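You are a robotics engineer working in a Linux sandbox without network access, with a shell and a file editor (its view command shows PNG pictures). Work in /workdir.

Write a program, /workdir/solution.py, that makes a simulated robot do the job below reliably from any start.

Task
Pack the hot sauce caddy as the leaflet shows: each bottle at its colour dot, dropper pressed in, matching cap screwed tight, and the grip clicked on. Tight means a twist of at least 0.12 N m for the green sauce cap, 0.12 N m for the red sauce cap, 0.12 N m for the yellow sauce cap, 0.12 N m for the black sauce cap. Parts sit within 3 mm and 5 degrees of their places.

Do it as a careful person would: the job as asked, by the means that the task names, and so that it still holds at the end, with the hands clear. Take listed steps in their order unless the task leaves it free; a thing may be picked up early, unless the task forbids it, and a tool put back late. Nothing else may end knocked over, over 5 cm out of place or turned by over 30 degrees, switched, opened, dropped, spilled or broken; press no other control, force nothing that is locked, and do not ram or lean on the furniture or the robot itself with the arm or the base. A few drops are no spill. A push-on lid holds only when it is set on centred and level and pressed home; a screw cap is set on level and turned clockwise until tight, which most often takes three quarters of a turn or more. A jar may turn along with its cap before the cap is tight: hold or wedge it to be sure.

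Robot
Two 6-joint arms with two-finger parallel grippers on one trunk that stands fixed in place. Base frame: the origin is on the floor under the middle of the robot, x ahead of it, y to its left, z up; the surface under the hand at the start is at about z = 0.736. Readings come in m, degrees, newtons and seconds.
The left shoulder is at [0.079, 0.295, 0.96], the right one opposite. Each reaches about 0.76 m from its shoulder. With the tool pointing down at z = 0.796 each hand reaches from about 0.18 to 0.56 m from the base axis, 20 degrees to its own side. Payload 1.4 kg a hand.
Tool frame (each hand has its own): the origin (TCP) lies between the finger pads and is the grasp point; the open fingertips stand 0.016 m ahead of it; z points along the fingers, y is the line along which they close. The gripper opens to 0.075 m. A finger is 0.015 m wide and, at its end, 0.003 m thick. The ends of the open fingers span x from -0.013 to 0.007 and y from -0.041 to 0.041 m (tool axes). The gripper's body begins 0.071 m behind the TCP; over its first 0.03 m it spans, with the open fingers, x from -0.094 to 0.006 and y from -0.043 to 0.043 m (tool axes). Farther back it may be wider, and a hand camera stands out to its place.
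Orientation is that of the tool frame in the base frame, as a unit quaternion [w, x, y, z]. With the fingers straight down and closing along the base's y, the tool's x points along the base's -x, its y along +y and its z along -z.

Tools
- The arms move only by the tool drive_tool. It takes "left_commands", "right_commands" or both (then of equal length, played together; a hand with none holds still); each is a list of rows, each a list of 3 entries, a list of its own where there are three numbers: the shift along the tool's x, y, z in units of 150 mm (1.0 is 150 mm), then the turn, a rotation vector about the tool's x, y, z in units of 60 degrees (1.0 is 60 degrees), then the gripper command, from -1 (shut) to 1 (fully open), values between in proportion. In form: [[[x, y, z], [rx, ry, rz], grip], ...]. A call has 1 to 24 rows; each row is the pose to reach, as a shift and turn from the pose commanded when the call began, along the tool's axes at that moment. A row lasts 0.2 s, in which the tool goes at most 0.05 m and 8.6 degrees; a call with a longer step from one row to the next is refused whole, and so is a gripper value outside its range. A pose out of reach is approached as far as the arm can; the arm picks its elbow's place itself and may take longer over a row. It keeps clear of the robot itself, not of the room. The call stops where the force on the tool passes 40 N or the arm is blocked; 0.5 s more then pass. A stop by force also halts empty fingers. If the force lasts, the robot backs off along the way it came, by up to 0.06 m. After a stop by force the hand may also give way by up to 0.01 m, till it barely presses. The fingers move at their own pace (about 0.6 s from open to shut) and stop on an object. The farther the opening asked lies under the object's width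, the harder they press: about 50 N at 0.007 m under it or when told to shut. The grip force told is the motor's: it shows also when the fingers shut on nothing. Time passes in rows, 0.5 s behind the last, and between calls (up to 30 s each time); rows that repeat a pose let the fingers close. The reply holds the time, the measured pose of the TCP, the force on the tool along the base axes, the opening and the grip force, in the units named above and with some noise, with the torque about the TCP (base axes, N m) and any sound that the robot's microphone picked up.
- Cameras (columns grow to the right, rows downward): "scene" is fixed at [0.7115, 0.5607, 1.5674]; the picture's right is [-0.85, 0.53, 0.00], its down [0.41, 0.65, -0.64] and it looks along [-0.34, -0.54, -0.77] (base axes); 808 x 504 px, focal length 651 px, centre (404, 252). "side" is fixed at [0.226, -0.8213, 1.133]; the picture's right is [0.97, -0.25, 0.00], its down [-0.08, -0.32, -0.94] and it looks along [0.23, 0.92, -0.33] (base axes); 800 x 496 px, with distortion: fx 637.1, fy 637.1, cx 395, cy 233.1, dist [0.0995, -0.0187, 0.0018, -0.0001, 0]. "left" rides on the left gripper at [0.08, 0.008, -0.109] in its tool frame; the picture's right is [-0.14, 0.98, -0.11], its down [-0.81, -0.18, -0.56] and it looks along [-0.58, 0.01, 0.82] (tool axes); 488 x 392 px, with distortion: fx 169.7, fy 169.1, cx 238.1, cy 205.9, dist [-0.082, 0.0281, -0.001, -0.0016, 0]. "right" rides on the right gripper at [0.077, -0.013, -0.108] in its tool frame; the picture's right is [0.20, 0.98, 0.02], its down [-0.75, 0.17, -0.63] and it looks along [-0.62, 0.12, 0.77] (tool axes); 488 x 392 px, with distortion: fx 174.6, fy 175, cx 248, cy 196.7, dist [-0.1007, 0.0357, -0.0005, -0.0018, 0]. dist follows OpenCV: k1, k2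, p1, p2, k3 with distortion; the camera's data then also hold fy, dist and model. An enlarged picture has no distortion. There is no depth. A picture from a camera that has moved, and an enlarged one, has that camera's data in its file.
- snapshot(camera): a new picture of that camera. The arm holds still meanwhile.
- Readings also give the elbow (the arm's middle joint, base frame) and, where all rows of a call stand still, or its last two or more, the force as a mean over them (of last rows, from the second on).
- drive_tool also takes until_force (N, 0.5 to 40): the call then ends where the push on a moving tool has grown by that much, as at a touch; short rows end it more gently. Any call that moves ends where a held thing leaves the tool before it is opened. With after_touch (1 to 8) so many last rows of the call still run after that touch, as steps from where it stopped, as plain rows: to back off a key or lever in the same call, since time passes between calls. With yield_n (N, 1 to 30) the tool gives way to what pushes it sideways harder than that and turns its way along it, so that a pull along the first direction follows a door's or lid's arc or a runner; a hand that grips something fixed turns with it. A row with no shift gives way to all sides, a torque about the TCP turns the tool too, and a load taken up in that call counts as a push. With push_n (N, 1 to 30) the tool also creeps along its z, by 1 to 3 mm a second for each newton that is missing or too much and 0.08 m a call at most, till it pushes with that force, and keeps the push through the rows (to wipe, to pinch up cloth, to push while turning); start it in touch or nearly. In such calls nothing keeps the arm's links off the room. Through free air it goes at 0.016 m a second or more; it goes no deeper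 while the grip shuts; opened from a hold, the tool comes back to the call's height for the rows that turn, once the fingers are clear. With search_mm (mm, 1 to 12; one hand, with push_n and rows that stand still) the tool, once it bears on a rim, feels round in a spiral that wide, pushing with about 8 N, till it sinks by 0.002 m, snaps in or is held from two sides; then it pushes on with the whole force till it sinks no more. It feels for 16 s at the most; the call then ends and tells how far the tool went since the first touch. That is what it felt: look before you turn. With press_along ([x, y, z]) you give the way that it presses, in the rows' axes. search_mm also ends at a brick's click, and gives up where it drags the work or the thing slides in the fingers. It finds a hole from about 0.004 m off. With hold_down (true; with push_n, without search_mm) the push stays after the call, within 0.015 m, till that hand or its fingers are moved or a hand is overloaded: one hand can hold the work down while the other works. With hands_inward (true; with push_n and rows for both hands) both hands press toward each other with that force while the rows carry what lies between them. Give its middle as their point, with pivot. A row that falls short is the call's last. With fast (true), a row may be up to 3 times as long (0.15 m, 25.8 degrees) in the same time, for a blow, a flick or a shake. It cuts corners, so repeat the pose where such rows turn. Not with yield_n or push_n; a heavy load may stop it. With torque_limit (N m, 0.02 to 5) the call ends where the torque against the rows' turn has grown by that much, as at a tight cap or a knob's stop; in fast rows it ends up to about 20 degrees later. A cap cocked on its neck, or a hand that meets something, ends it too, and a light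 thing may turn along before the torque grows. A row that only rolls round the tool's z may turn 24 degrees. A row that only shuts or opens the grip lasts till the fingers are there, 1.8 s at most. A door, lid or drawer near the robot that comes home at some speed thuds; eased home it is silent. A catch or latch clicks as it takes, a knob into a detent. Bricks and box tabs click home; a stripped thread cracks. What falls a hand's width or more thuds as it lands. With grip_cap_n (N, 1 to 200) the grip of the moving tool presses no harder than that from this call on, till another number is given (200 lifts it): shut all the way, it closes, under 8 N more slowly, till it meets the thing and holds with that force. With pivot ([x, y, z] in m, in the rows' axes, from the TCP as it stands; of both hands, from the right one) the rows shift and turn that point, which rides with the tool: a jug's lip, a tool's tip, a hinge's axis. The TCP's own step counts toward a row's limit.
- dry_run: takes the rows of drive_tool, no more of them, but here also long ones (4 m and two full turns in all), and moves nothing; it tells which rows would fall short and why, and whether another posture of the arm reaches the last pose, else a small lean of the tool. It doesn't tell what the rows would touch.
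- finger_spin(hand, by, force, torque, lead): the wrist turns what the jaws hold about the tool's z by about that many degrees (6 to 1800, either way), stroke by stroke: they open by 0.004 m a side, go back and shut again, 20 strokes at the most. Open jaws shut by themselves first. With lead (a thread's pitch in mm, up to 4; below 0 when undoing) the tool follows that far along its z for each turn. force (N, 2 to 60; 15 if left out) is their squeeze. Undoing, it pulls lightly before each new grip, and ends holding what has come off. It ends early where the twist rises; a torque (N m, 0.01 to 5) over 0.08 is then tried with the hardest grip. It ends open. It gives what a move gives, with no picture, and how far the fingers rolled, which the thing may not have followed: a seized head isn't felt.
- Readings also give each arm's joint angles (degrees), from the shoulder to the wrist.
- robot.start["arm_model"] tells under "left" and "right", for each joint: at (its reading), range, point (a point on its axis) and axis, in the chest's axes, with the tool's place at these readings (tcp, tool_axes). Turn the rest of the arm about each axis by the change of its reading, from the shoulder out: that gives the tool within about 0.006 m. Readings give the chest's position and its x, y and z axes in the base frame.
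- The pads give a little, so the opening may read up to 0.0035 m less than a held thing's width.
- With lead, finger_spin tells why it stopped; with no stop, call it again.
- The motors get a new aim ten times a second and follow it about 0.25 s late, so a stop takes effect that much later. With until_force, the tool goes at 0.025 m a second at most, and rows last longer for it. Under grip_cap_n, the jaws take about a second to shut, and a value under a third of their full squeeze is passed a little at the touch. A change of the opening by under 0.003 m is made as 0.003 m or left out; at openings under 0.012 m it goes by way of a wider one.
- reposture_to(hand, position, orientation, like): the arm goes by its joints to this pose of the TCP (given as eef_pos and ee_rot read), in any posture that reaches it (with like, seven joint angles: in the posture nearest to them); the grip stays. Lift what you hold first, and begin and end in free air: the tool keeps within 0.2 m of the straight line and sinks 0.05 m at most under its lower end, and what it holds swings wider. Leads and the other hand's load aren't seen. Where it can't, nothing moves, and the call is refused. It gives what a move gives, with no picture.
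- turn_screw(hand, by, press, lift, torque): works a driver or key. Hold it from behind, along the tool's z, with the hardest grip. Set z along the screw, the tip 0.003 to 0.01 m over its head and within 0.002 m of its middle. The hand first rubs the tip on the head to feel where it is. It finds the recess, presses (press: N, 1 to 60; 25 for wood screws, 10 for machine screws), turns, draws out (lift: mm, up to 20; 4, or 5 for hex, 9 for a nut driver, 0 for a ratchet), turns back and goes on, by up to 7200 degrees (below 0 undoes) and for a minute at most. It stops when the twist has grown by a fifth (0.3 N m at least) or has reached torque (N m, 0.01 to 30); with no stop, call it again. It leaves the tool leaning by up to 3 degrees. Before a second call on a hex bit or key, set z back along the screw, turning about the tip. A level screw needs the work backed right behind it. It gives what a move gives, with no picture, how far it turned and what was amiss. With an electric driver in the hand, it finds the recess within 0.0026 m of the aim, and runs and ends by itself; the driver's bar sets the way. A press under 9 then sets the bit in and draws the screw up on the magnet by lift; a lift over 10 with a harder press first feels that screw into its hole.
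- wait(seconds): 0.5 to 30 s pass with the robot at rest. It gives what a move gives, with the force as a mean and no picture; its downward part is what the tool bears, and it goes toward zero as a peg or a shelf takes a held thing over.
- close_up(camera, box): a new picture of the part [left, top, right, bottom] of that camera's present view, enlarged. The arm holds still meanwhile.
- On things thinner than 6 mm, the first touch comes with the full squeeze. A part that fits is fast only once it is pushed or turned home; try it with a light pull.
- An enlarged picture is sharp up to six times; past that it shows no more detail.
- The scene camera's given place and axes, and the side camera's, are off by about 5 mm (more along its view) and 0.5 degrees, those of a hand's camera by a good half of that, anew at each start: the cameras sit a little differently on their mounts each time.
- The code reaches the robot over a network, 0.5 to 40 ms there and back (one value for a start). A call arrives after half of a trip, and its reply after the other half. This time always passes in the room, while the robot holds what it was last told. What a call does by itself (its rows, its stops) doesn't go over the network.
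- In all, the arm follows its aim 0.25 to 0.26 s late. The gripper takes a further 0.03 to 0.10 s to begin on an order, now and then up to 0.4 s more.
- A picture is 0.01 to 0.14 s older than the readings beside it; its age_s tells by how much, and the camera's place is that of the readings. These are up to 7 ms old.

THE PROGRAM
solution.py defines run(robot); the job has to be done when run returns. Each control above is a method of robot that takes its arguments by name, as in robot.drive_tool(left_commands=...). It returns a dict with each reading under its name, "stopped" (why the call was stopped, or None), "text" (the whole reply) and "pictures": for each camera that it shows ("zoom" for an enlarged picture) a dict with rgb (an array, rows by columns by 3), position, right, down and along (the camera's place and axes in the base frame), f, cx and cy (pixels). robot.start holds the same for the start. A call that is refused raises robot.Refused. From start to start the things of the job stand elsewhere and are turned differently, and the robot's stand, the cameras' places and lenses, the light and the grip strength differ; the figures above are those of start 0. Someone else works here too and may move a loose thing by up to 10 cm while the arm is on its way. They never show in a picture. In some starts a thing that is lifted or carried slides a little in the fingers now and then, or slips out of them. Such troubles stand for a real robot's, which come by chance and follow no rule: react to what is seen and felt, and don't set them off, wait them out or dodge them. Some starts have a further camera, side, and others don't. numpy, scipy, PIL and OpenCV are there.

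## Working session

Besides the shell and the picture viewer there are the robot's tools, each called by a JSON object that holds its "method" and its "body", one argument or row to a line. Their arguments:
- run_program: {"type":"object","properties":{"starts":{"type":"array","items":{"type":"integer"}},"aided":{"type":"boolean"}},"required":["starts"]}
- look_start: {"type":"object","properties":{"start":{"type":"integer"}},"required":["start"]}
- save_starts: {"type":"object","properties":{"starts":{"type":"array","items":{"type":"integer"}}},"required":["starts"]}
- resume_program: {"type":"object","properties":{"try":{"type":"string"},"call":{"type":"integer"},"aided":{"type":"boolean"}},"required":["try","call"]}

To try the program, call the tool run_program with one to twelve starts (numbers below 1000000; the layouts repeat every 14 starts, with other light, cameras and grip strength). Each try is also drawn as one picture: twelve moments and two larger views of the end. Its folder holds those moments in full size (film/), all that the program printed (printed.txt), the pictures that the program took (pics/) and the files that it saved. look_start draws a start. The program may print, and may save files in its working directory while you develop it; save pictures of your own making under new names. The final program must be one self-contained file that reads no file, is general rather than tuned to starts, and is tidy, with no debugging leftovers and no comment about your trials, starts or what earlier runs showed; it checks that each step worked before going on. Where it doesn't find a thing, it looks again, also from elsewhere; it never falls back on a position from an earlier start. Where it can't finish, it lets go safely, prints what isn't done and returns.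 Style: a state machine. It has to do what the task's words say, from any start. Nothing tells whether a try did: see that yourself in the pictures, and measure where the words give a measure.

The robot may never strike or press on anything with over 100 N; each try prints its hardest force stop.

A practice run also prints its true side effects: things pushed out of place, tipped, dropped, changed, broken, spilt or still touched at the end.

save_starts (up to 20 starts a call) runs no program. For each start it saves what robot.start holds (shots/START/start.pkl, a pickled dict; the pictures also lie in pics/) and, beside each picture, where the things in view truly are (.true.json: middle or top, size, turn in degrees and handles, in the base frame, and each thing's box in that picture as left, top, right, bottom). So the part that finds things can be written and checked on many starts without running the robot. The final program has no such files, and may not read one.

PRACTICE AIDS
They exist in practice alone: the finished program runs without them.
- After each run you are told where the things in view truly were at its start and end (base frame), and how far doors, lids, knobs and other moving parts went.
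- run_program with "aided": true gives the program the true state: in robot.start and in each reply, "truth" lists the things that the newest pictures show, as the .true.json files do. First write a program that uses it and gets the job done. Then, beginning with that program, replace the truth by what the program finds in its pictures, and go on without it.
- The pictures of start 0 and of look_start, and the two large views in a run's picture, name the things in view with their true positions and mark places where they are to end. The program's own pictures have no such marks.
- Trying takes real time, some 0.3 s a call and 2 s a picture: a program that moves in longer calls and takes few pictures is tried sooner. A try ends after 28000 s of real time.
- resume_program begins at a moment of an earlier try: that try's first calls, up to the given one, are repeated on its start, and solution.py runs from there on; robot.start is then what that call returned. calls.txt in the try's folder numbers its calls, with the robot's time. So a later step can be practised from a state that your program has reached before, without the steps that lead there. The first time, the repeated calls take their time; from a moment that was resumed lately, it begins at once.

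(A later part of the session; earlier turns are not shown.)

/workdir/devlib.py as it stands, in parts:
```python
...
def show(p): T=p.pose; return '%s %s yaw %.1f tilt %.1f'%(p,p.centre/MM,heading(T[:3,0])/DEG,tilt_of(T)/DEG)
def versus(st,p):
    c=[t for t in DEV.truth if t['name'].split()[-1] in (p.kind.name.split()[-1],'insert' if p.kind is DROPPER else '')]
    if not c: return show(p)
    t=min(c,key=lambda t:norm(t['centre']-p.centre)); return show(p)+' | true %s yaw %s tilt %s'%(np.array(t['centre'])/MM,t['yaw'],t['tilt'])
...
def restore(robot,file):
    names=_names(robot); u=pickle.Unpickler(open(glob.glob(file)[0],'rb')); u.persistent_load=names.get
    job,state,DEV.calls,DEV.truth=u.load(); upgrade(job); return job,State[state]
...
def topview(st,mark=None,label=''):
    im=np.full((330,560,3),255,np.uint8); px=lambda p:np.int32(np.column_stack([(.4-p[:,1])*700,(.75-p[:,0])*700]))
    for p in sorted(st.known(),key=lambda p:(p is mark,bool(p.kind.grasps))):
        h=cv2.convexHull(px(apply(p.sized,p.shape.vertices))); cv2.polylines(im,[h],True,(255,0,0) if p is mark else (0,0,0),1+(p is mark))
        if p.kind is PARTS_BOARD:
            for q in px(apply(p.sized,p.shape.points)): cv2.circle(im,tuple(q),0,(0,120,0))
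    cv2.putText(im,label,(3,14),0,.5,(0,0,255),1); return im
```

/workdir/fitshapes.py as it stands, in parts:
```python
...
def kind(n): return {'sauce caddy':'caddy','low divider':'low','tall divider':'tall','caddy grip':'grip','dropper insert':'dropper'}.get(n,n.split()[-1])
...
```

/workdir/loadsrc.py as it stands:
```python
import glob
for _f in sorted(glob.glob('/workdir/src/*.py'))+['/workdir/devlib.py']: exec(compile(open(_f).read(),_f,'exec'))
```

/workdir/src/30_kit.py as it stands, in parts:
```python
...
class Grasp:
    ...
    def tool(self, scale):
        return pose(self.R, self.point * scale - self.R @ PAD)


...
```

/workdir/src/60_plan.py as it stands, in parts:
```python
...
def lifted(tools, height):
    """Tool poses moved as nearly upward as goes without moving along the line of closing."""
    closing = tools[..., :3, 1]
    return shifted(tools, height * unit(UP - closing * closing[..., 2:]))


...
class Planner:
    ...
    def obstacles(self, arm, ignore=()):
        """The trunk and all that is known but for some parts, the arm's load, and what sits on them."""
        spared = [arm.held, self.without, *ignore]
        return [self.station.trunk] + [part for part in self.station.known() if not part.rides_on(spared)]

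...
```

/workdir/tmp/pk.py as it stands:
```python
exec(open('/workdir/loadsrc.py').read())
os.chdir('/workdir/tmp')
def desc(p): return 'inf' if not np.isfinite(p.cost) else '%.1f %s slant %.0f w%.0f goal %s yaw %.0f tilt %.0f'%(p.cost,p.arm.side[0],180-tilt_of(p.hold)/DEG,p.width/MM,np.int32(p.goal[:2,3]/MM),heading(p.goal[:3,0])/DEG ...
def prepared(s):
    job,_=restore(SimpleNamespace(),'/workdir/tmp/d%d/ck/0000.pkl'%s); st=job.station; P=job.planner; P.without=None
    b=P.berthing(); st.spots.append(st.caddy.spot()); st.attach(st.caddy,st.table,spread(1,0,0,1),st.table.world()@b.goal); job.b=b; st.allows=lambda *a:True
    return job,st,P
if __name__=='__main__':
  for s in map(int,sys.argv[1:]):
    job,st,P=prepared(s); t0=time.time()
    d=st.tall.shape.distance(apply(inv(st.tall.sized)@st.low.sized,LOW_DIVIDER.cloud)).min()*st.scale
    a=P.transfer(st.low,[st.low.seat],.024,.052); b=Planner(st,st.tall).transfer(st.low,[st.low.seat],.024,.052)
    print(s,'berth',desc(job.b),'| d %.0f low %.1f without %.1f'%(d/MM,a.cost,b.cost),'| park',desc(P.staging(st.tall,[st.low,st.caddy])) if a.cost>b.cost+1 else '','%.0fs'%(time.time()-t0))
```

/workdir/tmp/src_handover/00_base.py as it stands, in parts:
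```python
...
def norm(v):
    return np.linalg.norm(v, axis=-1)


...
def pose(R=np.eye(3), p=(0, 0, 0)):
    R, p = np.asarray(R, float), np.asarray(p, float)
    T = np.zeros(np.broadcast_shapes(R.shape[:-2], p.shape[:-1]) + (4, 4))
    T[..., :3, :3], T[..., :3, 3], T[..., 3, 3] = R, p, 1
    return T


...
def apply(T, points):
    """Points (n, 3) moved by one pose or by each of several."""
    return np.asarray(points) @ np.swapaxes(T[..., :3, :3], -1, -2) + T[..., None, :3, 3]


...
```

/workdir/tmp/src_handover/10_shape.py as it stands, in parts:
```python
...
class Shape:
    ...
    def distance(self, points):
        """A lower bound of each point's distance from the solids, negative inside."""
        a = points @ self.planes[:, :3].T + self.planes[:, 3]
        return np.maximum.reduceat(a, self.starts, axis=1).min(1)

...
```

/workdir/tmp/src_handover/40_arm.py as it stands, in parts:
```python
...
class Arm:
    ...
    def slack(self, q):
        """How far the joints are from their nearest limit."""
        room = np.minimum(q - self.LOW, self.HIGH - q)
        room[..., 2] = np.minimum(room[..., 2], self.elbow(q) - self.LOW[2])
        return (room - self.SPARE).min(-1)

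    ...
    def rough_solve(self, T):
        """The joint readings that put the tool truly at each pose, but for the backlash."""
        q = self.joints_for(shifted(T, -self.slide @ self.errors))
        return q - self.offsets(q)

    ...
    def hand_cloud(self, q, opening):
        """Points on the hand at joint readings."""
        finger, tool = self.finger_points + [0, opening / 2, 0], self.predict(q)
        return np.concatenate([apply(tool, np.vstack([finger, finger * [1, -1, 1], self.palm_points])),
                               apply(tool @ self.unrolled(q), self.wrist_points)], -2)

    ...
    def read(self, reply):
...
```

{"method": "run_program", "body": {
  "starts": [15,17,19,20,21,22,23,24,26,27],
  "aided": true
}}

```text
start 15: the program ran to its end; ended at 2549 s after 3009 calls; force stops 0; side effects: none; picture: runs/041_start15/film.png
truly, at the start (base frame, m): sauce caddy middle [0.594, -0.051, 0.766], turned -94.0 degrees; low divider middle [0.541, -0.249, 0.772], turned 77.0 degrees; tall divider middle [0.582, -0.276, 0.833], turned 76.0 degrees; green sauce bottle middle [0.49, 0.128, 0.815], turned 137.0 degrees; red sauce bottle middle [0.619, 0.187, 0.815], turned 132.0 degrees; yellow sauce bottle middle [0.468, 0.243, 0.815], turned -8.0 degrees; black sauce bottle middle [0.568, 0.28, 0.815], turned -179.0 degrees; caddy grip middle [0.475, -0.194, 0.761], turned 161.0 degrees; dropper insert middle [0.474, -0.31, 0.758], turned -35.0 degrees; green sauce cap middle [0.374, 0.137, 0.765], turned -177.0 degrees; dropper insert middle [0.608, -0.377, 0.75], turned -142.0 degrees; red sauce cap middle [0.37, 0.292, 0.765], turned -127.0 degrees; dropper insert middle [0.509, -0.399, 0.749], turned -166.0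 degrees; yellow sauce cap middle [0.413, 0.105, 0.765], turned -81.0 degrees; dropper insert middle [0.38, -0.297, 0.758], turned 72.0 degrees; black sauce cap middle [0.433, 0.195, 0.765], turned 97.0 degrees
truly, at the end (base frame, m): sauce caddy middle [0.387, -0.026, 0.766], turned 0.0 degrees; low divider middle [0.387, -0.026, 0.769], turned 90.0 degrees; tall divider middle [0.387, -0.026, 0.83], turned -180.0 degrees; green sauce bottle middle [0.358, -0.054, 0.812], turned 49.0 degrees; red sauce bottle middle [0.416, -0.051, 0.812], turned 166.0 degrees; yellow sauce bottle middle [0.359, -0.001, 0.812], turned -76.0 degrees; black sauce bottle middle [0.414, -0.001, 0.812], turned 88.0 degrees; caddy grip middle [0.387, -0.026, 0.913], turned -179.0 degrees; dropper insert middle [0.414, -0.001, 0.88], turned 6.0 degrees; green sauce cap middle [0.358, -0.054, 0.877], turned -118.0 degrees; dropper insert middle [0.359, -0.001, 0.88], turned -30.0 degrees; red sauce cap middle [0.416, -0.051, 0.877], turned -137.0 degrees; dropper insert middle [0.358, -0.054, 0.88], turned 147.0 degrees; yellow sauce cap middle [0.359, -0.001, 0.877], turned 38.0 degrees; dropper insert middle [0.416, -0.051, 0.88], turned 33.0 degrees; black sauce cap middle [0.414, -0.001, 0.877], turned -55.0 degrees
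DROPPERS: the dropper isn't where it was
BOTTLES: the hand doesn't get to the red bottle
CAPS: the black cap isn't where it was
CAPS: the black cap isn't where it was
CAPS: the black cap isn't where it was
CAPS: the black cap isn't where it was
CAPS: the black cap isn't where it was
CAPS: the black cap isn't in sight
CAPS: the black cap isn't in sight
The caddy is packed.

start 17: the program ran to its end; ended at 2523 s after 2607 calls; force stops 0; side effects: none; picture: runs/041_start17/film.png
truly, at the start (base frame, m): sauce caddy middle [0.524, 0.031, 0.76], turned -26.0 degrees; low divider middle [0.524, -0.172, 0.766], turned 81.0 degrees; tall divider middle [0.569, -0.164, 0.828], turned 83.0 degrees; green sauce bottle middle [0.513, 0.287, 0.81], turned 59.0 degrees; red sauce bottle middle [0.624, 0.279, 0.81], turned 135.0 degrees; yellow sauce bottle middle [0.584, 0.231, 0.81], turned 77.0 degrees; black sauce bottle middle [0.488, 0.204, 0.81], turned -177.0 degrees; caddy grip middle [0.452, -0.077, 0.755], turned 142.0 degrees; dropper insert middle [0.442, -0.253, 0.752], turned 44.0 degrees; green sauce cap middle [0.398, 0.306, 0.758], turned 20.0 degrees; dropper insert middle [0.364, -0.094, 0.742], turned 77.0 degrees; red sauce cap middle [0.483, 0.474, 0.748], turned 124.0 degrees; dropper insert middle [0.535, -0.289, 0.742], turned -43.0 degrees; yellow sauce cap middle [0.42, 0.226, 0.758], turned 83.0 degrees; dropper insert middle [0.633, -0.229, 0.742], turned 44.0 degrees; black sauce cap middle [0.413, 0.268, 0.758], turned -89.0 degrees
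truly, at the end (base frame, m): sauce caddy middle [0.398, 0.052, 0.76], turned 0.0 degrees; low divider middle [0.398, 0.052, 0.763], turned 90.0 degrees; tall divider middle [0.398, 0.052, 0.825], turned -180.0 degrees; green sauce bottle middle [0.37, 0.024, 0.807], turned -101.0 degrees; red sauce bottle middle [0.428, 0.026, 0.807], turned -122.0 degrees; yellow sauce bottle middle [0.37, 0.078, 0.807], turned 23.0 degrees; black sauce bottle middle [0.428, 0.077, 0.807], turned -102.0 degrees; caddy grip middle [0.398, 0.052, 0.91], turned -180.0 degrees; dropper insert middle [0.428, 0.077, 0.876], turned 28.0 degrees; green sauce cap middle [0.37, 0.024, 0.874], turned -170.0 degrees; dropper insert middle [0.428, 0.026, 0.876], turned 49.0 degrees; red sauce cap middle [0.428, 0.026, 0.874], turned 13.0 degrees; dropper insert middle [0.37, 0.024, 0.876], turned 52.0 degrees; yellow sauce cap middle [0.37, 0.078, 0.874], turned -8.0 degrees; dropper insert middle [0.37, 0.078, 0.876], turned 89.0 degrees; black sauce cap middle [0.428, 0.077, 0.874], turned -173.0 degrees
BOTTLES: the black bottle isn't where it was
BOTTLES: the left arm was stopped: stopped in row 5 (left hand): the held thing left the tool; the commanded pose is now the measured one
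TIGHTEN: the hand doesn't get to the black cap
TIGHTEN: the hand doesn't get to the yellow cap
The caddy is packed.

start 19: the program ran to its end; ended at 2222 s after 2403 calls; force stops 0; side effects: none; picture: runs/041_start19/film.png
truly, at the start (base frame, m): sauce caddy middle [0.528, 0.037, 0.775], turned -79.0 degrees; low divider middle [0.516, -0.196, 0.78], turned 98.0 degrees; tall divider middle [0.567, -0.187, 0.849], turned 105.0 degrees; green sauce bottle middle [0.658, 0.291, 0.829], turned -67.0 degrees; red sauce bottle middle [0.581, 0.171, 0.829], turned 149.0 degrees; yellow sauce bottle middle [0.67, 0.166, 0.829], turned -131.0 degrees; black sauce bottle middle [0.528, 0.265, 0.829], turned 100.0 degrees; caddy grip middle [0.45, -0.224, 0.769], turned -115.0 degrees; dropper insert middle [0.561, -0.096, 0.765], turned 110.0 degrees; green sauce cap middle [0.358, 0.242, 0.76], turned -93.0 degrees; dropper insert middle [0.49, -0.34, 0.755], turned -64.0 degrees; red sauce cap middle [0.444, 0.432, 0.762], turned 7.0 degrees; dropper insert middle [0.487, -0.277, 0.765], turned -160.0 degrees; yellow sauce cap middle [0.455, 0.217, 0.772], turned -51.0 degrees; dropper insert middle [0.356, -0.258, 0.765], turned -99.0 degrees; black sauce cap middle [0.398, 0.281, 0.772], turned -123.0 degrees
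truly, at the end (base frame, m): sauce caddy middle [0.388, 0.004, 0.775], turned 0.0 degrees; low divider middle [0.387, 0.004, 0.777], turned -90.0 degrees; tall divider middle [0.387, 0.003, 0.846], turned -180.0 degrees; green sauce bottle middle [0.355, -0.025, 0.826], turned -47.0 degrees; red sauce bottle middle [0.421, -0.024, 0.826], turned 119.0 degrees; yellow sauce bottle middle [0.357, 0.031, 0.826], turned 162.0 degrees; black sauce bottle middle [0.421, 0.034, 0.826], turned 156.0 degrees; caddy grip middle [0.387, 0.004, 0.939], turned -180.0 degrees; dropper insert middle [0.421, 0.034, 0.902], turned 129.0 degrees; green sauce cap middle [0.355, -0.025, 0.899], turned -115.0 degrees; dropper insert middle [0.355, -0.025, 0.902], turned -51.0 degrees; red sauce cap middle [0.421, -0.024, 0.899], turned -9.0 degrees; dropper insert middle [0.357, 0.031, 0.903], turned -148.0 degrees; yellow sauce cap middle [0.357, 0.031, 0.899], turned 6.0 degrees; dropper insert middle [0.421, -0.024, 0.902], turned -122.0 degrees; black sauce cap middle [0.421, 0.034, 0.899], turned 26.0 degrees
BOTTLES: the hand doesn't get to the red bottle
TIGHTEN: something holds the right hand back
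The caddy is packed.

start 20: the program ran to its end; ended at 2122 s after 2534 calls; force stops 0; side effects: none; picture: runs/041_start20/film.png
truly, at the start (base frame, m): sauce caddy middle [0.584, 0.091, 0.762], turned 101.0 degrees; low divider middle [0.541, -0.19, 0.767], turned 82.0 degrees; tall divider middle [0.628, -0.196, 0.829], turned 80.0 degrees; green sauce bottle middle [0.582, 0.273, 0.812], turned -27.0 degrees; red sauce bottle middle [0.433, 0.301, 0.812], turned 50.0 degrees; yellow sauce bottle middle [0.543, 0.209, 0.812], turned -117.0 degrees; black sauce bottle middle [0.539, 0.327, 0.812], turned -50.0 degrees; caddy grip middle [0.471, -0.155, 0.757], turned 97.0 degrees; dropper insert middle [0.561, -0.281, 0.754], turned -30.0 degrees; green sauce cap middle [0.346, 0.244, 0.761], turned -27.0 degrees; dropper insert middle [0.505, -0.305, 0.744], turned -103.0 degrees; red sauce cap middle [0.346, 0.406, 0.75], turned 47.0 degrees; dropper insert middle [0.409, -0.173, 0.754], turned -115.0 degrees; yellow sauce cap middle [0.37, 0.155, 0.761], turned -82.0 degrees; dropper insert middle [0.478, -0.236, 0.754], turned 75.0 degrees; black sauce cap middle [0.356, 0.206, 0.761], turned -115.0 degrees
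truly, at the end (base frame, m): sauce caddy middle [0.389, 0.026, 0.762], turned 6.0 degrees; low divider middle [0.389, 0.026, 0.764], turned 96.0 degrees; tall divider middle [0.389, 0.026, 0.826], turned -174.0 degrees; green sauce bottle middle [0.363, -0.003, 0.808], turned 105.0 degrees; red sauce bottle middle [0.421, 0.002, 0.808], turned -39.0 degrees; yellow sauce bottle middle [0.357, 0.049, 0.808], turned 176.0 degrees; black sauce bottle middle [0.416, 0.053, 0.808], turned -169.0 degrees; caddy grip middle [0.389, 0.026, 0.909], turned 6.0 degrees; green sauce cap middle [0.363, -0.003, 0.874], turned 53.0 degrees; dropper insert middle [0.421, 0.002, 0.876], turned -79.0 degrees; red sauce cap middle [0.421, 0.002, 0.874], turned 38.0 degrees; dropper insert middle [0.357, 0.049, 0.876], turned -75.0 degrees; yellow sauce cap middle [0.357, 0.049, 0.874], turned -41.0 degrees; dropper insert middle [0.416, 0.053, 0.876], turned 113.0 degrees; black sauce cap middle [0.416, 0.053, 0.874], turned -18.0 degrees; bottle board middle [0.453, 0.262, 0.741], turned -69.0 degrees
The caddy is packed.

start 21: the program ran to its end; ended at 2249 s after 2535 calls; force stops 0; side effects: none; picture: runs/041_start21/film.png
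truly, at the start (base frame, m): sauce caddy middle [0.487, -0.014, 0.777], turned 140.0 degrees; low divider middle [0.504, -0.229, 0.783], turned 94.0 degrees; tall divider middle [0.575, -0.224, 0.849], turned 94.0 degrees; green sauce bottle middle [0.446, 0.288, 0.829], turned 132.0 degrees; red sauce bottle middle [0.469, 0.149, 0.829], turned 14.0 degrees; yellow sauce bottle middle [0.684, 0.357, 0.769], turned -83.0 degrees; black sauce bottle middle [0.587, 0.204, 0.829], turned 88.0 degrees; caddy grip middle [0.428, -0.177, 0.772], turned 42.0 degrees; dropper insert middle [0.367, -0.163, 0.771], turned -134.0 degrees; green sauce cap middle [0.383, 0.126, 0.774], turned -92.0 degrees; dropper insert middle [0.445, -0.331, 0.768], turned -32.0 degrees; red sauce cap middle [0.402, 0.415, 0.765], turned 40.0 degrees; dropper insert middle [0.543, -0.325, 0.768], turned 31.0 degrees; yellow sauce cap middle [0.353, 0.196, 0.774], turned 7.0 degrees; dropper insert middle [0.362, -0.239, 0.768], turned -174.0 degrees; black sauce cap middle [0.328, 0.233, 0.774], turned -90.0 degrees
truly, at the end (base frame, m): sauce caddy middle [0.386, -0.005, 0.777], turned 180.0 degrees; low divider middle [0.385, -0.005, 0.78], turned 90.0 degrees; tall divider middle [0.385, -0.005, 0.846], turned 180.0 degrees; green sauce bottle middle [0.416, 0.022, 0.826], turned -169.0 degrees; red sauce bottle middle [0.354, 0.022, 0.826], turned -30.0 degrees; yellow sauce bottle middle [0.416, -0.032, 0.826], turned -70.0 degrees; black sauce bottle middle [0.355, -0.031, 0.826], turned 110.0 degrees; caddy grip middle [0.385, -0.005, 0.935], turned -1.0 degrees; dropper insert middle [0.416, -0.032, 0.899], turned -129.0 degrees; green sauce cap middle [0.416, 0.022, 0.897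], turned 129.0 degrees; dropper insert middle [0.416, 0.022, 0.899], turned -8.0 degrees; red sauce cap middle [0.354, 0.022, 0.897], turned 174.0 degrees; yellow sauce cap middle [0.416, -0.032, 0.897], turned -173.0 degrees; dropper insert middle [0.355, -0.031, 0.899], turned 70.0 degrees; black sauce cap middle [0.355, -0.031, 0.897], turned 80.0 degrees; bottle board middle [0.461, 0.223, 0.754], turned -84.0 degrees
The caddy is packed.

start 22: the program ran to its end; ended at 2139 s after 2444 calls; force stops 0; side effects: sauce green on the floor; sauce cap green on the floor; sauce drop yellow on the floor; picture: runs/041_start22/film.png
truly, at the start (base frame, m): sauce caddy middle [0.518, -0.096, 0.768], turned 137.0 degrees; low divider middle [0.478, -0.325, 0.773], turned 84.0 degrees; tall divider middle [0.547, -0.332, 0.838], turned 84.0 degrees; green sauce bottle middle [0.462, 0.16, 0.82], turned 176.0 degrees; red sauce bottle middle [0.603, 0.084, 0.82], turned 89.0 degrees; yellow sauce bottle middle [0.466, 0.083, 0.82], turned 121.0 degrees; black sauce bottle middle [0.586, 0.14, 0.82], turned 122.0 degrees; caddy grip middle [0.418, -0.359, 0.762], turned -78.0 degrees; dropper insert middle [0.349, -0.447, 0.749], turned 12.0 degrees; green sauce cap middle [0.37, 0.091, 0.766], turned -169.0 degrees; dropper insert middle [0.303, -0.269, 0.749], turned 74.0 degrees; red sauce cap middle [0.384, 0.26, 0.766], turned 160.0 degrees; dropper insert middle [0.29, -0.327, 0.749], turned 105.0 degrees; yellow sauce cap middle [0.39, 0.141, 0.766], turned -147.0 degrees; dropper insert middle [0.384, -0.274, 0.759], turned 134.0 degrees; black sauce cap middle [0.338, 0.168, 0.766], turned -64.0 degrees
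truly, at the end (base frame, m): sauce caddy middle [0.388, -0.037, 0.768], turned 180.0 degrees; low divider middle [0.388, -0.037, 0.77], turned 90.0 degrees; tall divider middle [0.388, -0.037, 0.835], turned 180.0 degrees; green sauce bottle middle [-0.055, -0.349, 0.02], turned -169.0 degrees; red sauce bottle middle [0.36, -0.01, 0.816], turned 12.0 degrees; yellow sauce bottle middle [0.417, -0.065, 0.816], turned -156.0 degrees; black sauce bottle middle [0.356, -0.063, 0.816], turned 140.0 degrees; caddy grip middle [0.418, -0.359, 0.762], turned -78.0 degrees; dropper insert middle [0.36, -0.01, 0.888], turned 94.0 degrees; green sauce cap middle [-0.073, -0.278, 0.019], turned 14.0 degrees; dropper insert middle [0.417, -0.065, 0.888], turned 107.0 degrees; red sauce cap middle [0.36, -0.01, 0.885], turned -149.0 degrees; dropper insert middle [-0.072, -0.28, 0.019], turned 13.0 degrees; yellow sauce cap middle [0.417, -0.065, 0.885], turned -63.0 degrees; dropper insert middle [0.356, -0.063, 0.888], turned 101.0 degrees; black sauce cap middle [0.356, -0.063, 0.885], turned -38.0 degrees
TIGHTEN: something holds the right hand back
RECOVER: the left arm was stopped: stopped in row 13 (left hand): the held thing left the tool; the commanded pose is now the measured one
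TIGHTEN: the right arm was stopped: out of reach
RECOVER: the right arm was stopped: out of reach
CAPS: the yellow cap isn't where it was
CAPS: the yellow cap doesn't enter its seat
CAPS: the green cap isn't in sight
CAPS: the green cap isn't in sight
CAPS: the green cap isn't in sight
CAPS: the green cap isn't in sight
CAPS: the green cap isn't in sight
CAPS: the green cap isn't in sight
CAPS: the green cap isn't in sight
CAPS: the green cap isn't in sight
CAPS: the green cap has been tried too often
Not done: grip, green cap

start 23: the program ran to its end; ended at 1191 s after 1366 calls; force stops 0; side effects: none; picture: runs/041_start23/film.png
truly, at the start (base frame, m): sauce caddy middle [0.535, 0.013, 0.768], turned -17.0 degrees; low divider middle [0.503, -0.206, 0.773], turned 73.0 degrees; tall divider middle [0.574, -0.228, 0.842], turned 73.0 degrees; green sauce bottle middle [0.505, 0.201, 0.822], turned -142.0 degrees; red sauce bottle middle [0.583, 0.171, 0.822], turned -83.0 degrees; yellow sauce bottle middle [0.478, 0.303, 0.822], turned 110.0 degrees; black sauce bottle middle [0.582, 0.288, 0.822], turned 107.0 degrees; caddy grip middle [0.409, -0.189, 0.762], turned 47.0 degrees; dropper insert middle [0.4, -0.129, 0.758], turned -67.0 degrees; green sauce cap middle [0.407, 0.236, 0.765], turned -98.0 degrees; dropper insert middle [0.618, -0.203, 0.758], turned -54.0 degrees; red sauce cap middle [0.402, 0.411, 0.754], turned 162.0 degrees; dropper insert middle [0.451, -0.288, 0.758], turned 136.0 degrees; yellow sauce cap middle [0.372, 0.192, 0.765], turned 94.0 degrees; dropper insert middle [0.365, -0.258, 0.758], turned 92.0 degrees; black sauce cap middle [0.393, 0.308, 0.765], turned -153.0 degrees
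truly, at the end (base frame, m): sauce caddy middle [0.386, 0.063, 0.768], turned -180.0 degrees; low divider middle [0.386, 0.063, 0.77], turned 90.0 degrees; tall divider middle [0.386, 0.063, 0.839], turned -180.0 degrees; green sauce bottle middle [0.417, 0.092, 0.819], turned -45.0 degrees; red sauce bottle middle [0.353, 0.091, 0.819], turned -148.0 degrees; yellow sauce bottle middle [0.417, 0.034, 0.819], turned 29.0 degrees; black sauce bottle middle [0.352, 0.035, 0.819], turned -7.0 degrees; caddy grip middle [0.409, -0.189, 0.762], turned 47.0 degrees; dropper insert middle [0.417, 0.092, 0.895], turned -113.0 degrees; green sauce cap middle [0.407, 0.236, 0.765], turned -98.0 degrees; dropper insert middle [0.618, -0.203, 0.758], turned -54.0 degrees; red sauce cap middle [0.402, 0.411, 0.754], turned 162.0 degrees; dropper insert middle [0.352, 0.035, 0.895], turned 102.0 degrees; yellow sauce cap middle [0.372, 0.192, 0.765], turned 94.0 degrees; dropper insert middle [0.353, 0.091, 0.895], turned -153.0 degrees; black sauce cap middle [0.393, 0.308, 0.765], turned -153.0 degrees
DROPPERS: no hand can move the dropper
DROPPERS: no hand can move the dropper
DROPPERS: no hand can move the dropper
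DROPPERS: no hand can move the dropper
DROPPERS: no hand can move the dropper
DROPPERS: no hand can move the dropper
DROPPERS: no hand can move the dropper
DROPPERS: no hand can move the dropper
DROPPERS: no hand can move the dropper
DROPPERS: no hand can move the dropper
DROPPERS: the dropper has been tried too often
Not done: grip, green cap, red cap, yellow cap, black cap, dropper

start 24: the program ran to its end; ended at 1116 s after 1279 calls; force stops 0; side effects: none; picture: runs/041_start24/film.png
truly, at the start (base frame, m): sauce caddy middle [0.512, 0.14, 0.774], turned 168.0 degrees; low divider middle [0.564, -0.069, 0.78], turned 110.0 degrees; tall divider middle [0.63, -0.045, 0.844], turned 110.0 degrees; green sauce bottle middle [0.568, 0.345, 0.826], turned 142.0 degrees; red sauce bottle middle [0.567, 0.424, 0.826], turned 114.0 degrees; yellow sauce bottle middle [0.456, 0.439, 0.826], turned -75.0 degrees; black sauce bottle middle [0.472, 0.321, 0.826], turned -104.0 degrees; caddy grip middle [0.481, -0.112, 0.769], turned -57.0 degrees; dropper insert middle [0.435, -0.059, 0.766], turned -170.0 degrees; green sauce cap middle [0.341, 0.333, 0.772], turned 126.0 degrees; dropper insert middle [0.532, -0.082, 0.765], turned 69.0 degrees; red sauce cap middle [0.36, 0.553, 0.762], turned 36.0 degrees; dropper insert middle [0.387, -0.023, 0.765], turned -25.0 degrees; yellow sauce cap middle [0.362, 0.297, 0.772], turned 19.0 degrees; dropper insert middle [0.67, -0.069, 0.765], turned 113.0 degrees; black sauce cap middle [0.393, 0.407, 0.772], turned 157.0 degrees
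truly, at the end (base frame, m): sauce caddy middle [0.392, 0.1, 0.774], turned -180.0 degrees; low divider middle [0.392, 0.1, 0.777], turned 90.0 degrees; tall divider middle [0.392, 0.1, 0.841], turned -180.0 degrees; green sauce bottle middle [0.422, 0.126, 0.822], turned 29.0 degrees; red sauce bottle middle [0.361, 0.127, 0.822], turned 43.0 degrees; yellow sauce bottle middle [0.421, 0.073, 0.822], turned -173.0 degrees; black sauce bottle middle [0.361, 0.071, 0.822], turned 160.0 degrees; caddy grip middle [0.481, -0.112, 0.769], turned -57.0 degrees; dropper insert middle [0.361, 0.071, 0.894], turned -132.0 degrees; green sauce cap middle [0.341, 0.333, 0.772], turned 126.0 degrees; dropper insert middle [0.421, 0.073, 0.894], turned 72.0 degrees; red sauce cap middle [0.36, 0.553, 0.762], turned 36.0 degrees; dropper insert middle [0.361, 0.127, 0.894], turned 15.0 degrees; yellow sauce cap middle [0.362, 0.297, 0.772], turned 19.0 degrees; dropper insert middle [0.67, -0.069, 0.765], turned 113.0 degrees; black sauce cap middle [0.393, 0.407, 0.772], turned 157.0 degrees
DROPPERS: the dropper doesn't enter its seat
DROPPERS: the dropper can't be set down as it is held
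DROPPERS: the dropper can't be set down as it is held
DROPPERS: no hand can move the dropper
DROPPERS: no hand can move the dropper
DROPPERS: no hand can move the dropper
DROPPERS: no hand can move the dropper
DROPPERS: no hand can move the dropper
DROPPERS: no hand can move the dropper
DROPPERS: no hand can move the dropper
DROPPERS: no hand can move the dropper
DROPPERS: no hand can move the dropper
DROPPERS: no hand can move the dropper
DROPPERS: the dropper has been tried too often
Not done: grip, green cap, red cap, yellow cap, black cap, dropper

start 26: the program ran to its end; ended at 1988 s after 2283 calls; force stops 0; side effects: none; picture: runs/041_start26/film.png
truly, at the start (base frame, m): sauce caddy middle [0.424, -0.056, 0.756], turned -91.0 degrees; low divider middle [0.461, -0.317, 0.761], turned 73.0 degrees; tall divider middle [0.538, -0.343, 0.821], turned 75.0 degrees; green sauce bottle middle [0.658, 0.145, 0.748], turned 88.0 degrees; red sauce bottle middle [0.439, 0.136, 0.804], turned 7.0 degrees; yellow sauce bottle middle [0.438, 0.208, 0.804], turned 3.0 degrees; black sauce bottle middle [0.512, 0.195, 0.804], turned 24.0 degrees; caddy grip middle [0.401, -0.29, 0.751], turned 89.0 degrees; dropper insert middle [0.372, -0.358, 0.748], turned 99.0 degrees; green sauce cap middle [0.347, 0.205, 0.754], turned -158.0 degrees; dropper insert middle [0.495, -0.413, 0.748], turned -5.0 degrees; red sauce cap middle [0.436, 0.316, 0.744], turned 53.0 degrees; dropper insert middle [0.543, -0.248, 0.748], turned -24.0 degrees; yellow sauce cap middle [0.318, 0.071, 0.754], turned -148.0 degrees; dropper insert middle [0.331, -0.415, 0.739], turned -90.0 degrees; black sauce cap middle [0.352, 0.146, 0.754], turned 10.0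 degrees
truly, at the end (base frame, m): sauce caddy middle [0.391, -0.028, 0.756], turned 0.0 degrees; low divider middle [0.39, -0.028, 0.758], turned 90.0 degrees; tall divider middle [0.39, -0.027, 0.818], turned 0.0 degrees; green sauce bottle middle [0.364, -0.051, 0.801], turned -53.0 degrees; red sauce bottle middle [0.42, -0.053, 0.801], turned 65.0 degrees; yellow sauce bottle middle [0.363, -0.003, 0.801], turned -69.0 degrees; black sauce bottle middle [0.42, -0.001, 0.801], turned -73.0 degrees; caddy grip middle [0.39, -0.027, 0.9], turned 0.0 degrees; dropper insert middle [0.364, -0.051, 0.867], turned 89.0 degrees; green sauce cap middle [0.364, -0.051, 0.865], turned -159.0 degrees; dropper insert middle [0.42, -0.001, 0.867], turned 45.0 degrees; red sauce cap middle [0.42, -0.053, 0.865], turned 70.0 degrees; dropper insert middle [0.363, -0.003, 0.867], turned 6.0 degrees; yellow sauce cap middle [0.363, -0.003, 0.865], turned -32.0 degrees; dropper insert middle [0.42, -0.053, 0.867], turned -101.0 degrees; black sauce cap middle [0.42, -0.001, 0.865], turned 104.0 degrees
The caddy is packed.

start 27: the program ran to its end; ended at 2166 s after 2194 calls; force stops 0; side effects: none; picture: runs/041_start27/film.png
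truly, at the start (base frame, m): sauce caddy middle [0.535, 0.033, 0.769], turned 113.0 degrees; low divider middle [0.494, -0.229, 0.775], turned 70.0 degrees; tall divider middle [0.558, -0.252, 0.837], turned 70.0 degrees; green sauce bottle middle [0.595, 0.328, 0.82], turned 117.0 degrees; red sauce bottle middle [0.607, 0.263, 0.82], turned -64.0 degrees; yellow sauce bottle middle [0.478, 0.288, 0.82], turned -119.0 degrees; black sauce bottle middle [0.538, 0.194, 0.82], turned 159.0 degrees; caddy grip middle [0.433, -0.187, 0.764], turned 54.0 degrees; dropper insert middle [0.424, -0.287, 0.761], turned 137.0 degrees; green sauce cap middle [0.426, 0.259, 0.767], turned -170.0 degrees; dropper insert middle [0.308, -0.319, 0.751], turned 35.0 degrees; red sauce cap middle [0.42, 0.446, 0.757], turned 170.0 degrees; dropper insert middle [0.355, -0.164, 0.761], turned 178.0 degrees; yellow sauce cap middle [0.336, 0.172, 0.757], turned -128.0 degrees; dropper insert middle [0.573, -0.305, 0.761], turned 158.0 degrees; black sauce cap middle [0.331, 0.264, 0.756], turned -76.0 degrees
truly, at the end (base frame, m): sauce caddy middle [0.385, 0.017, 0.769], turned 0.0 degrees; low divider middle [0.385, 0.017, 0.772], turned 90.0 degrees; tall divider middle [0.385, 0.017, 0.835], turned 0.0 degrees; green sauce bottle middle [0.356, -0.01, 0.816], turned 144.0 degrees; red sauce bottle middle [0.413, -0.01, 0.816], turned -77.0 degrees; yellow sauce bottle middle [0.357, 0.042, 0.816], turned 174.0 degrees; black sauce bottle middle [0.414, 0.045, 0.816], turned 63.0 degrees; caddy grip middle [0.385, 0.017, 0.92], turned 0.0 degrees; dropper insert middle [0.357, 0.042, 0.886], turned -167.0 degrees; green sauce cap middle [0.356, -0.01, 0.883], turned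 -165.0 degrees; dropper insert middle [0.414, 0.045, 0.886], turned 53.0 degrees; red sauce cap middle [0.413, -0.01, 0.883], turned 177.0 degrees; dropper insert middle [0.356, -0.01, 0.886], turned 167.0 degrees; yellow sauce cap middle [0.357, 0.042, 0.883], turned -73.0 degrees; black sauce cap middle [0.414, 0.045, 0.883], turned 14.0 degrees; divider board middle [0.467, -0.219, 0.755], turned -110.0 degrees
CAPS: the black cap isn't where it was
CAPS: the black cap isn't in sight
CAPS: the black cap doesn't enter its seat
The caddy is packed.
```

```bash
cd /workdir && rm -rf runs/041_start2[0167]/pics; cat > tmp/why.py <<'EOF'
import sys; A=sys.argv[1:]; sys.argv=sys.argv[:1]
exec(open('/workdir/tmp/pk.py').read())
def load(run,call):
    f=[f for f in sorted(glob.glob('/workdir/runs/%s/ck/*'%run)) if int(f[-8:-4])<=call][-1]
    job,_=restore(SimpleNamespace(),f); job.station.allows=lambda *a:True; return job,job.station,job.planner
def why(st,P,p,grasps=None):
  for a in st.arms:
    for g in grasps or p.kind.grasps:
        T=p.pose@p.kind.turns@g.tool(p.scale); q=a.rough_solve(np.stack([T,lifted(T,p.kind.rise)])); s=a.slack(q).min(0); op=min(g.width*p.scale+TAKING_GAP,WIDEST)
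        if s.max()<-6*DEG or T[0,2,2]>0: continue
        rows=[]
        for k in np.flatnonzero(s>-6*DEG):
            pts=a.hand_cloud(q[:,k],op); loc=apply(inv(T[k]),pts[0]); m=np.interp(norm(loc[:,::2]),(.02,.07),(0,.004)); best=(9,)
            for o in P.obstacles(a,[p])+[None]:
                d=((o.shape.distance(apply(inv(o.sized),pts.reshape(-1,3))).reshape(2,-1) if o else pts[...,2]-st.level)-m).min(0)
                best=min(best,(d.min(),str(o)[:12],tuple(np.int32(loc[d.argmin()]/MM).tolist())))
            rows.append((min(s[k]/DEG,best[0]/MM),s[k]/DEG,best,q[0,k]/DEG))
        r=max(rows,key=lambda r:r[0]); print(a.side[0],'w%.0f sl%.0f slack %.1f room %.1f'%(g.width/MM,g.slant/DEG,r[1],r[2][0]/MM),*r[2][1:],np.int32(r[3]))
if __name__=='__main__' and A:
    job,st,P=load(A[0],int(A[1])); p=[p for p in st.parts if str(p).endswith(A[2]) and not p.fitted][0]; print(versus(st,p),'level',st.level,'scale',st.scale); print(show(st.boards[0]),show(st.leaflet),st.arms[1].slide@st.arms[1].errors/MM,st.arms[1].errors[:6]/DEG)
    why(st,P,p,p.kind.grasps[:10])
    cv2.imwrite('a.png',topview(st,p))
EOF
python tmp/why.py 041_start23 1100 dropper; cp tmp/a.png tmp/b.png; python tmp/why.py 041_start24 1100 dropper; grep -h "found parts board\|found leaflet" runs/0*_start{9,10,23,24}/log.txt | cut -c1-150
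```

```text
dropper [ 621.7 -203.1  754.1] yaw 170.6 tilt 178.3 | true [ 618.0 -203.0  758.0] yaw -54.0 tilt 0 level 0.7382928541324074 scale 1.05188596701001
parts board [ 476.1 -194.0  751.7] yaw -17.8 tilt 0.0 leaflet [221.0 189.8 870.3] yaw -0.2 tilt 0.0 [15.1 -5.7 -1.9] [-0.6 -0.6  0.2  2.4 -3.1 -1.4]
dropper [671.0 -67.7 762.0] yaw 178.8 tilt 179.6 | true [670.0 -69.0 765.0] yaw 113.0 tilt 0 level 0.7475676692441231 scale 0.9963444105196377
parts board [539.0 -76.0 760.3] yaw 19.9 tilt 0.0 leaflet [787.5 250.4 879.6] yaw 4.9 tilt 0.0 [27.1  3.8 -3.5] [ 0.8 -0.4  0.5  6.0  1.4 -2.6]
[86] found parts board [ 477.5 -193.8  753.1] yaw -17.3 tilt 0.0
[86] found leaflet [775.8  10.2 871.6] yaw -3.5 tilt 0.0
[86] found parts board [ 477.2 -195.0  752.7] yaw -17.8 tilt 0.0
[86] found leaflet [775.8  10.2 871.2] yaw -3.5 tilt 0.0
[86] found parts board [ 476.4 -194.6  752.8] yaw -18.2 tilt 0.0
[86] found leaflet [777.8  10.2 871.3] yaw -3.5 tilt 0.0
[85] found parts board [537.8 -77.2 762.5] yaw 19.6 tilt 0.0 | true [471.0 400.0 752.0] yaw -85.0 tilt 0
[85] found leaflet [786.6 248.2 881.8] yaw 4.6 tilt 0.0
[85] found parts board [538.7 -75.0 761.7] yaw 19.6 tilt 0.0 | true [471.0 400.0 752.0] yaw -85.0 tilt 0
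[85] found leaflet [786.3 250.1 881.0] yaw 4.9 tilt 0.0
[85] found parts board [537.7 -76.3 761.6] yaw 19.1 tilt 0.0 | true [471.0 400.0 752.0] yaw -85.0 tilt 0
[85] found leaflet [786.3 248.5 881.0] yaw 4.5 tilt 0.0
[85] found parts board [ 476.1 -194.0  754.5] yaw -17.8 tilt 0.0
[85] found leaflet [221.0 189.8 873.1] yaw -0.2 tilt 0.0
[104] found parts board [539.0 -76.0 760.8] yaw 19.9 tilt 0.0
[104] found leaflet [787.5 250.4 880.1] yaw 4.9 tilt 0.0
```

```bash
cd /workdir && for r in 041_start23 041_start24; do grep -B4 "found dropper.*tilt 1[0-9][0-9]" runs/$r/log.txt | sed 's/  */ /g;s/\[ /[/g' | cut -c1-170; done; grep -h "found dropper\|found.* cap " runs/0{35,38,41}_*/log.txt | awk '{for(i=1;i<=NF;i++) if($i=="tilt"){t=$(i+1);break}; d=t-$NF; if(d>12||d<-12) print}' | sed 's/  */ /g;s/\[ /[/g'; grep "mouth" runs/041_*/log.txt | awk '{k=$3" "$4; if($3=="grip") print "grip",$5,$6,$7,$8,$9; else print $3,$6,$7,$8,$9,$10}' | awk 'NF>2{s=0;for(i=3;i<=NF;i++)s+=$i; printf "%s/%d:%.2f\n",$1,($2+15)/30,s/(NF-2)}' | sort | tr '\n' ' '
```

```text
[91] found dropper [369.2 -255.7 759.9] yaw 4.3 tilt 1.1 | true [365.0 -258.0 758.0] yaw 92.0 tilt 0
[91] candidate dropper 0.34 [621.2 -197.2 743.4]
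[92] rival 0.45 > 0.45
[92] fit dropper x2 0 #45 sc 0.95/1.0 d0.7
[92] found dropper [620.7 -203.4 762.4] yaw 168.4 tilt 178.9 | true [618.0 -203.0 758.0] yaw -54.0 tilt 0
[104] candidate dropper 0.40 [671.2 -64.2 753.1]
[105] rival 0.43 > 0.43
[105] rival 0.45 > 0.43
[105] fit dropper x2 0 #51 sc 0.95/1.0 d0.4
[105] found dropper [671.3 -64.5 759.2] yaw 173.9 tilt 178.7 | true [670.0 -69.0 765.0] yaw 113.0 tilt 0
[1355] found dropper [662.4 -421.6 771.0] yaw 86.2 tilt 111.5 | true [357.0 73.0 894.0] yaw -156.0 tilt 0
[207] found dropper [622.4 -359.4 754.3] yaw 78.9 tilt 48.3 | true [544.0 -273.0 765.0] yaw -88.0 tilt 0
[104] found black cap [436.4 197.2 765.1] yaw -10.4 tilt 179.9 | true [433.0 195.0 765.0] yaw 97.0 tilt 0
[92] found dropper [620.7 -203.4 762.4] yaw 168.4 tilt 178.9 | true [618.0 -203.0 758.0] yaw -54.0 tilt 0
[105] found dropper [671.3 -64.5 759.2] yaw 173.9 tilt 178.7 | true [670.0 -69.0 765.0] yaw 113.0 tilt 0
[82] found black cap [516.7 -12.1 753.2] yaw -154.8 tilt 110.6 | true [336.0 172.0 757.0] yaw -128.0 tilt 0
black/3:1.02 black/6:0.86 black/6:0.88 black/6:0.89 black/6:0.90 black/6:1.00 black/6:1.04 black/6:1.10 black/6:1.15 black/6:1.25 black/6:3.47 green/6:0.86 green/6:0.86 green/6:0.86 green/6:0.87 green/6:0.87 green/6:0.88 green/6:0.88 green/6:0.94 green/6:0.96 grip/3:0.91 grip/3:0.92 grip/3:0.92 grip/3:0.93 grip/3:0.93 grip/3:0.93 grip/3:0.93 grip/3:0.94 grip/3:0.94 grip/3:0.95 grip/3:0.95 grip/3:0.95 grip/3:0.96 grip/3:0.98 grip/3:0.98 grip/6:0.93 grip/6:0.94 grip/6:0.94 grip/6:0.94 grip/6:0.94 grip/6:0.94 grip/6:0.95 grip/6:0.95 grip/6:0.96 grip/6:0.96 red/6:0.87 red/6:0.88 red/6:0.88 red/6:0.89 red/6:0.89 red/6:0.89 red/6:0.90 red/6:0.90 red/6:0.91 red/6:0.95 yellow/6:0.74 yellow/6:0.91 yellow/6:0.91 yellow/6:0.92 yellow/6:0.93 yellow/6:0.93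 yellow/6:0.94 yellow/6:0.94 yellow/6:0.94 yellow/6:0.94 yellow/6:0.96 yellow/6:0.98 yellow/6:0.98 yellow/6:0.98 yellow/6:0.99 
```

```bash
cd /workdir && wc -l src/*.py && ls runs | tail -20 && df -h . && free -m
```

```text
   104 src/00_base.py
   115 src/10_shape.py
   402 src/20_vision.py
   311 src/30_kit.py
   309 src/40_arm.py
   222 src/50_station.py
   164 src/55_search.py
   306 src/60_plan.py
   317 src/70_skills.py
   271 src/80_job.py
  2521 total
038_start2
038_start3
038_start5
038_start6
038_start7
038_start8
038_start9
039_start0
040_start0
040_start1
041_start15
041_start17
041_start19
041_start20
041_start21
041_start22
041_start23
041_start24
041_start26
041_start27
Filesystem      Size  Used Avail Use% Mounted on
/dev/vda        252G  7.0G   75G   9% /
               total        used        free      shared  buff/cache   available
Mem:            3984         421        3436          13         423        3563
Swap:              0           0           0
```

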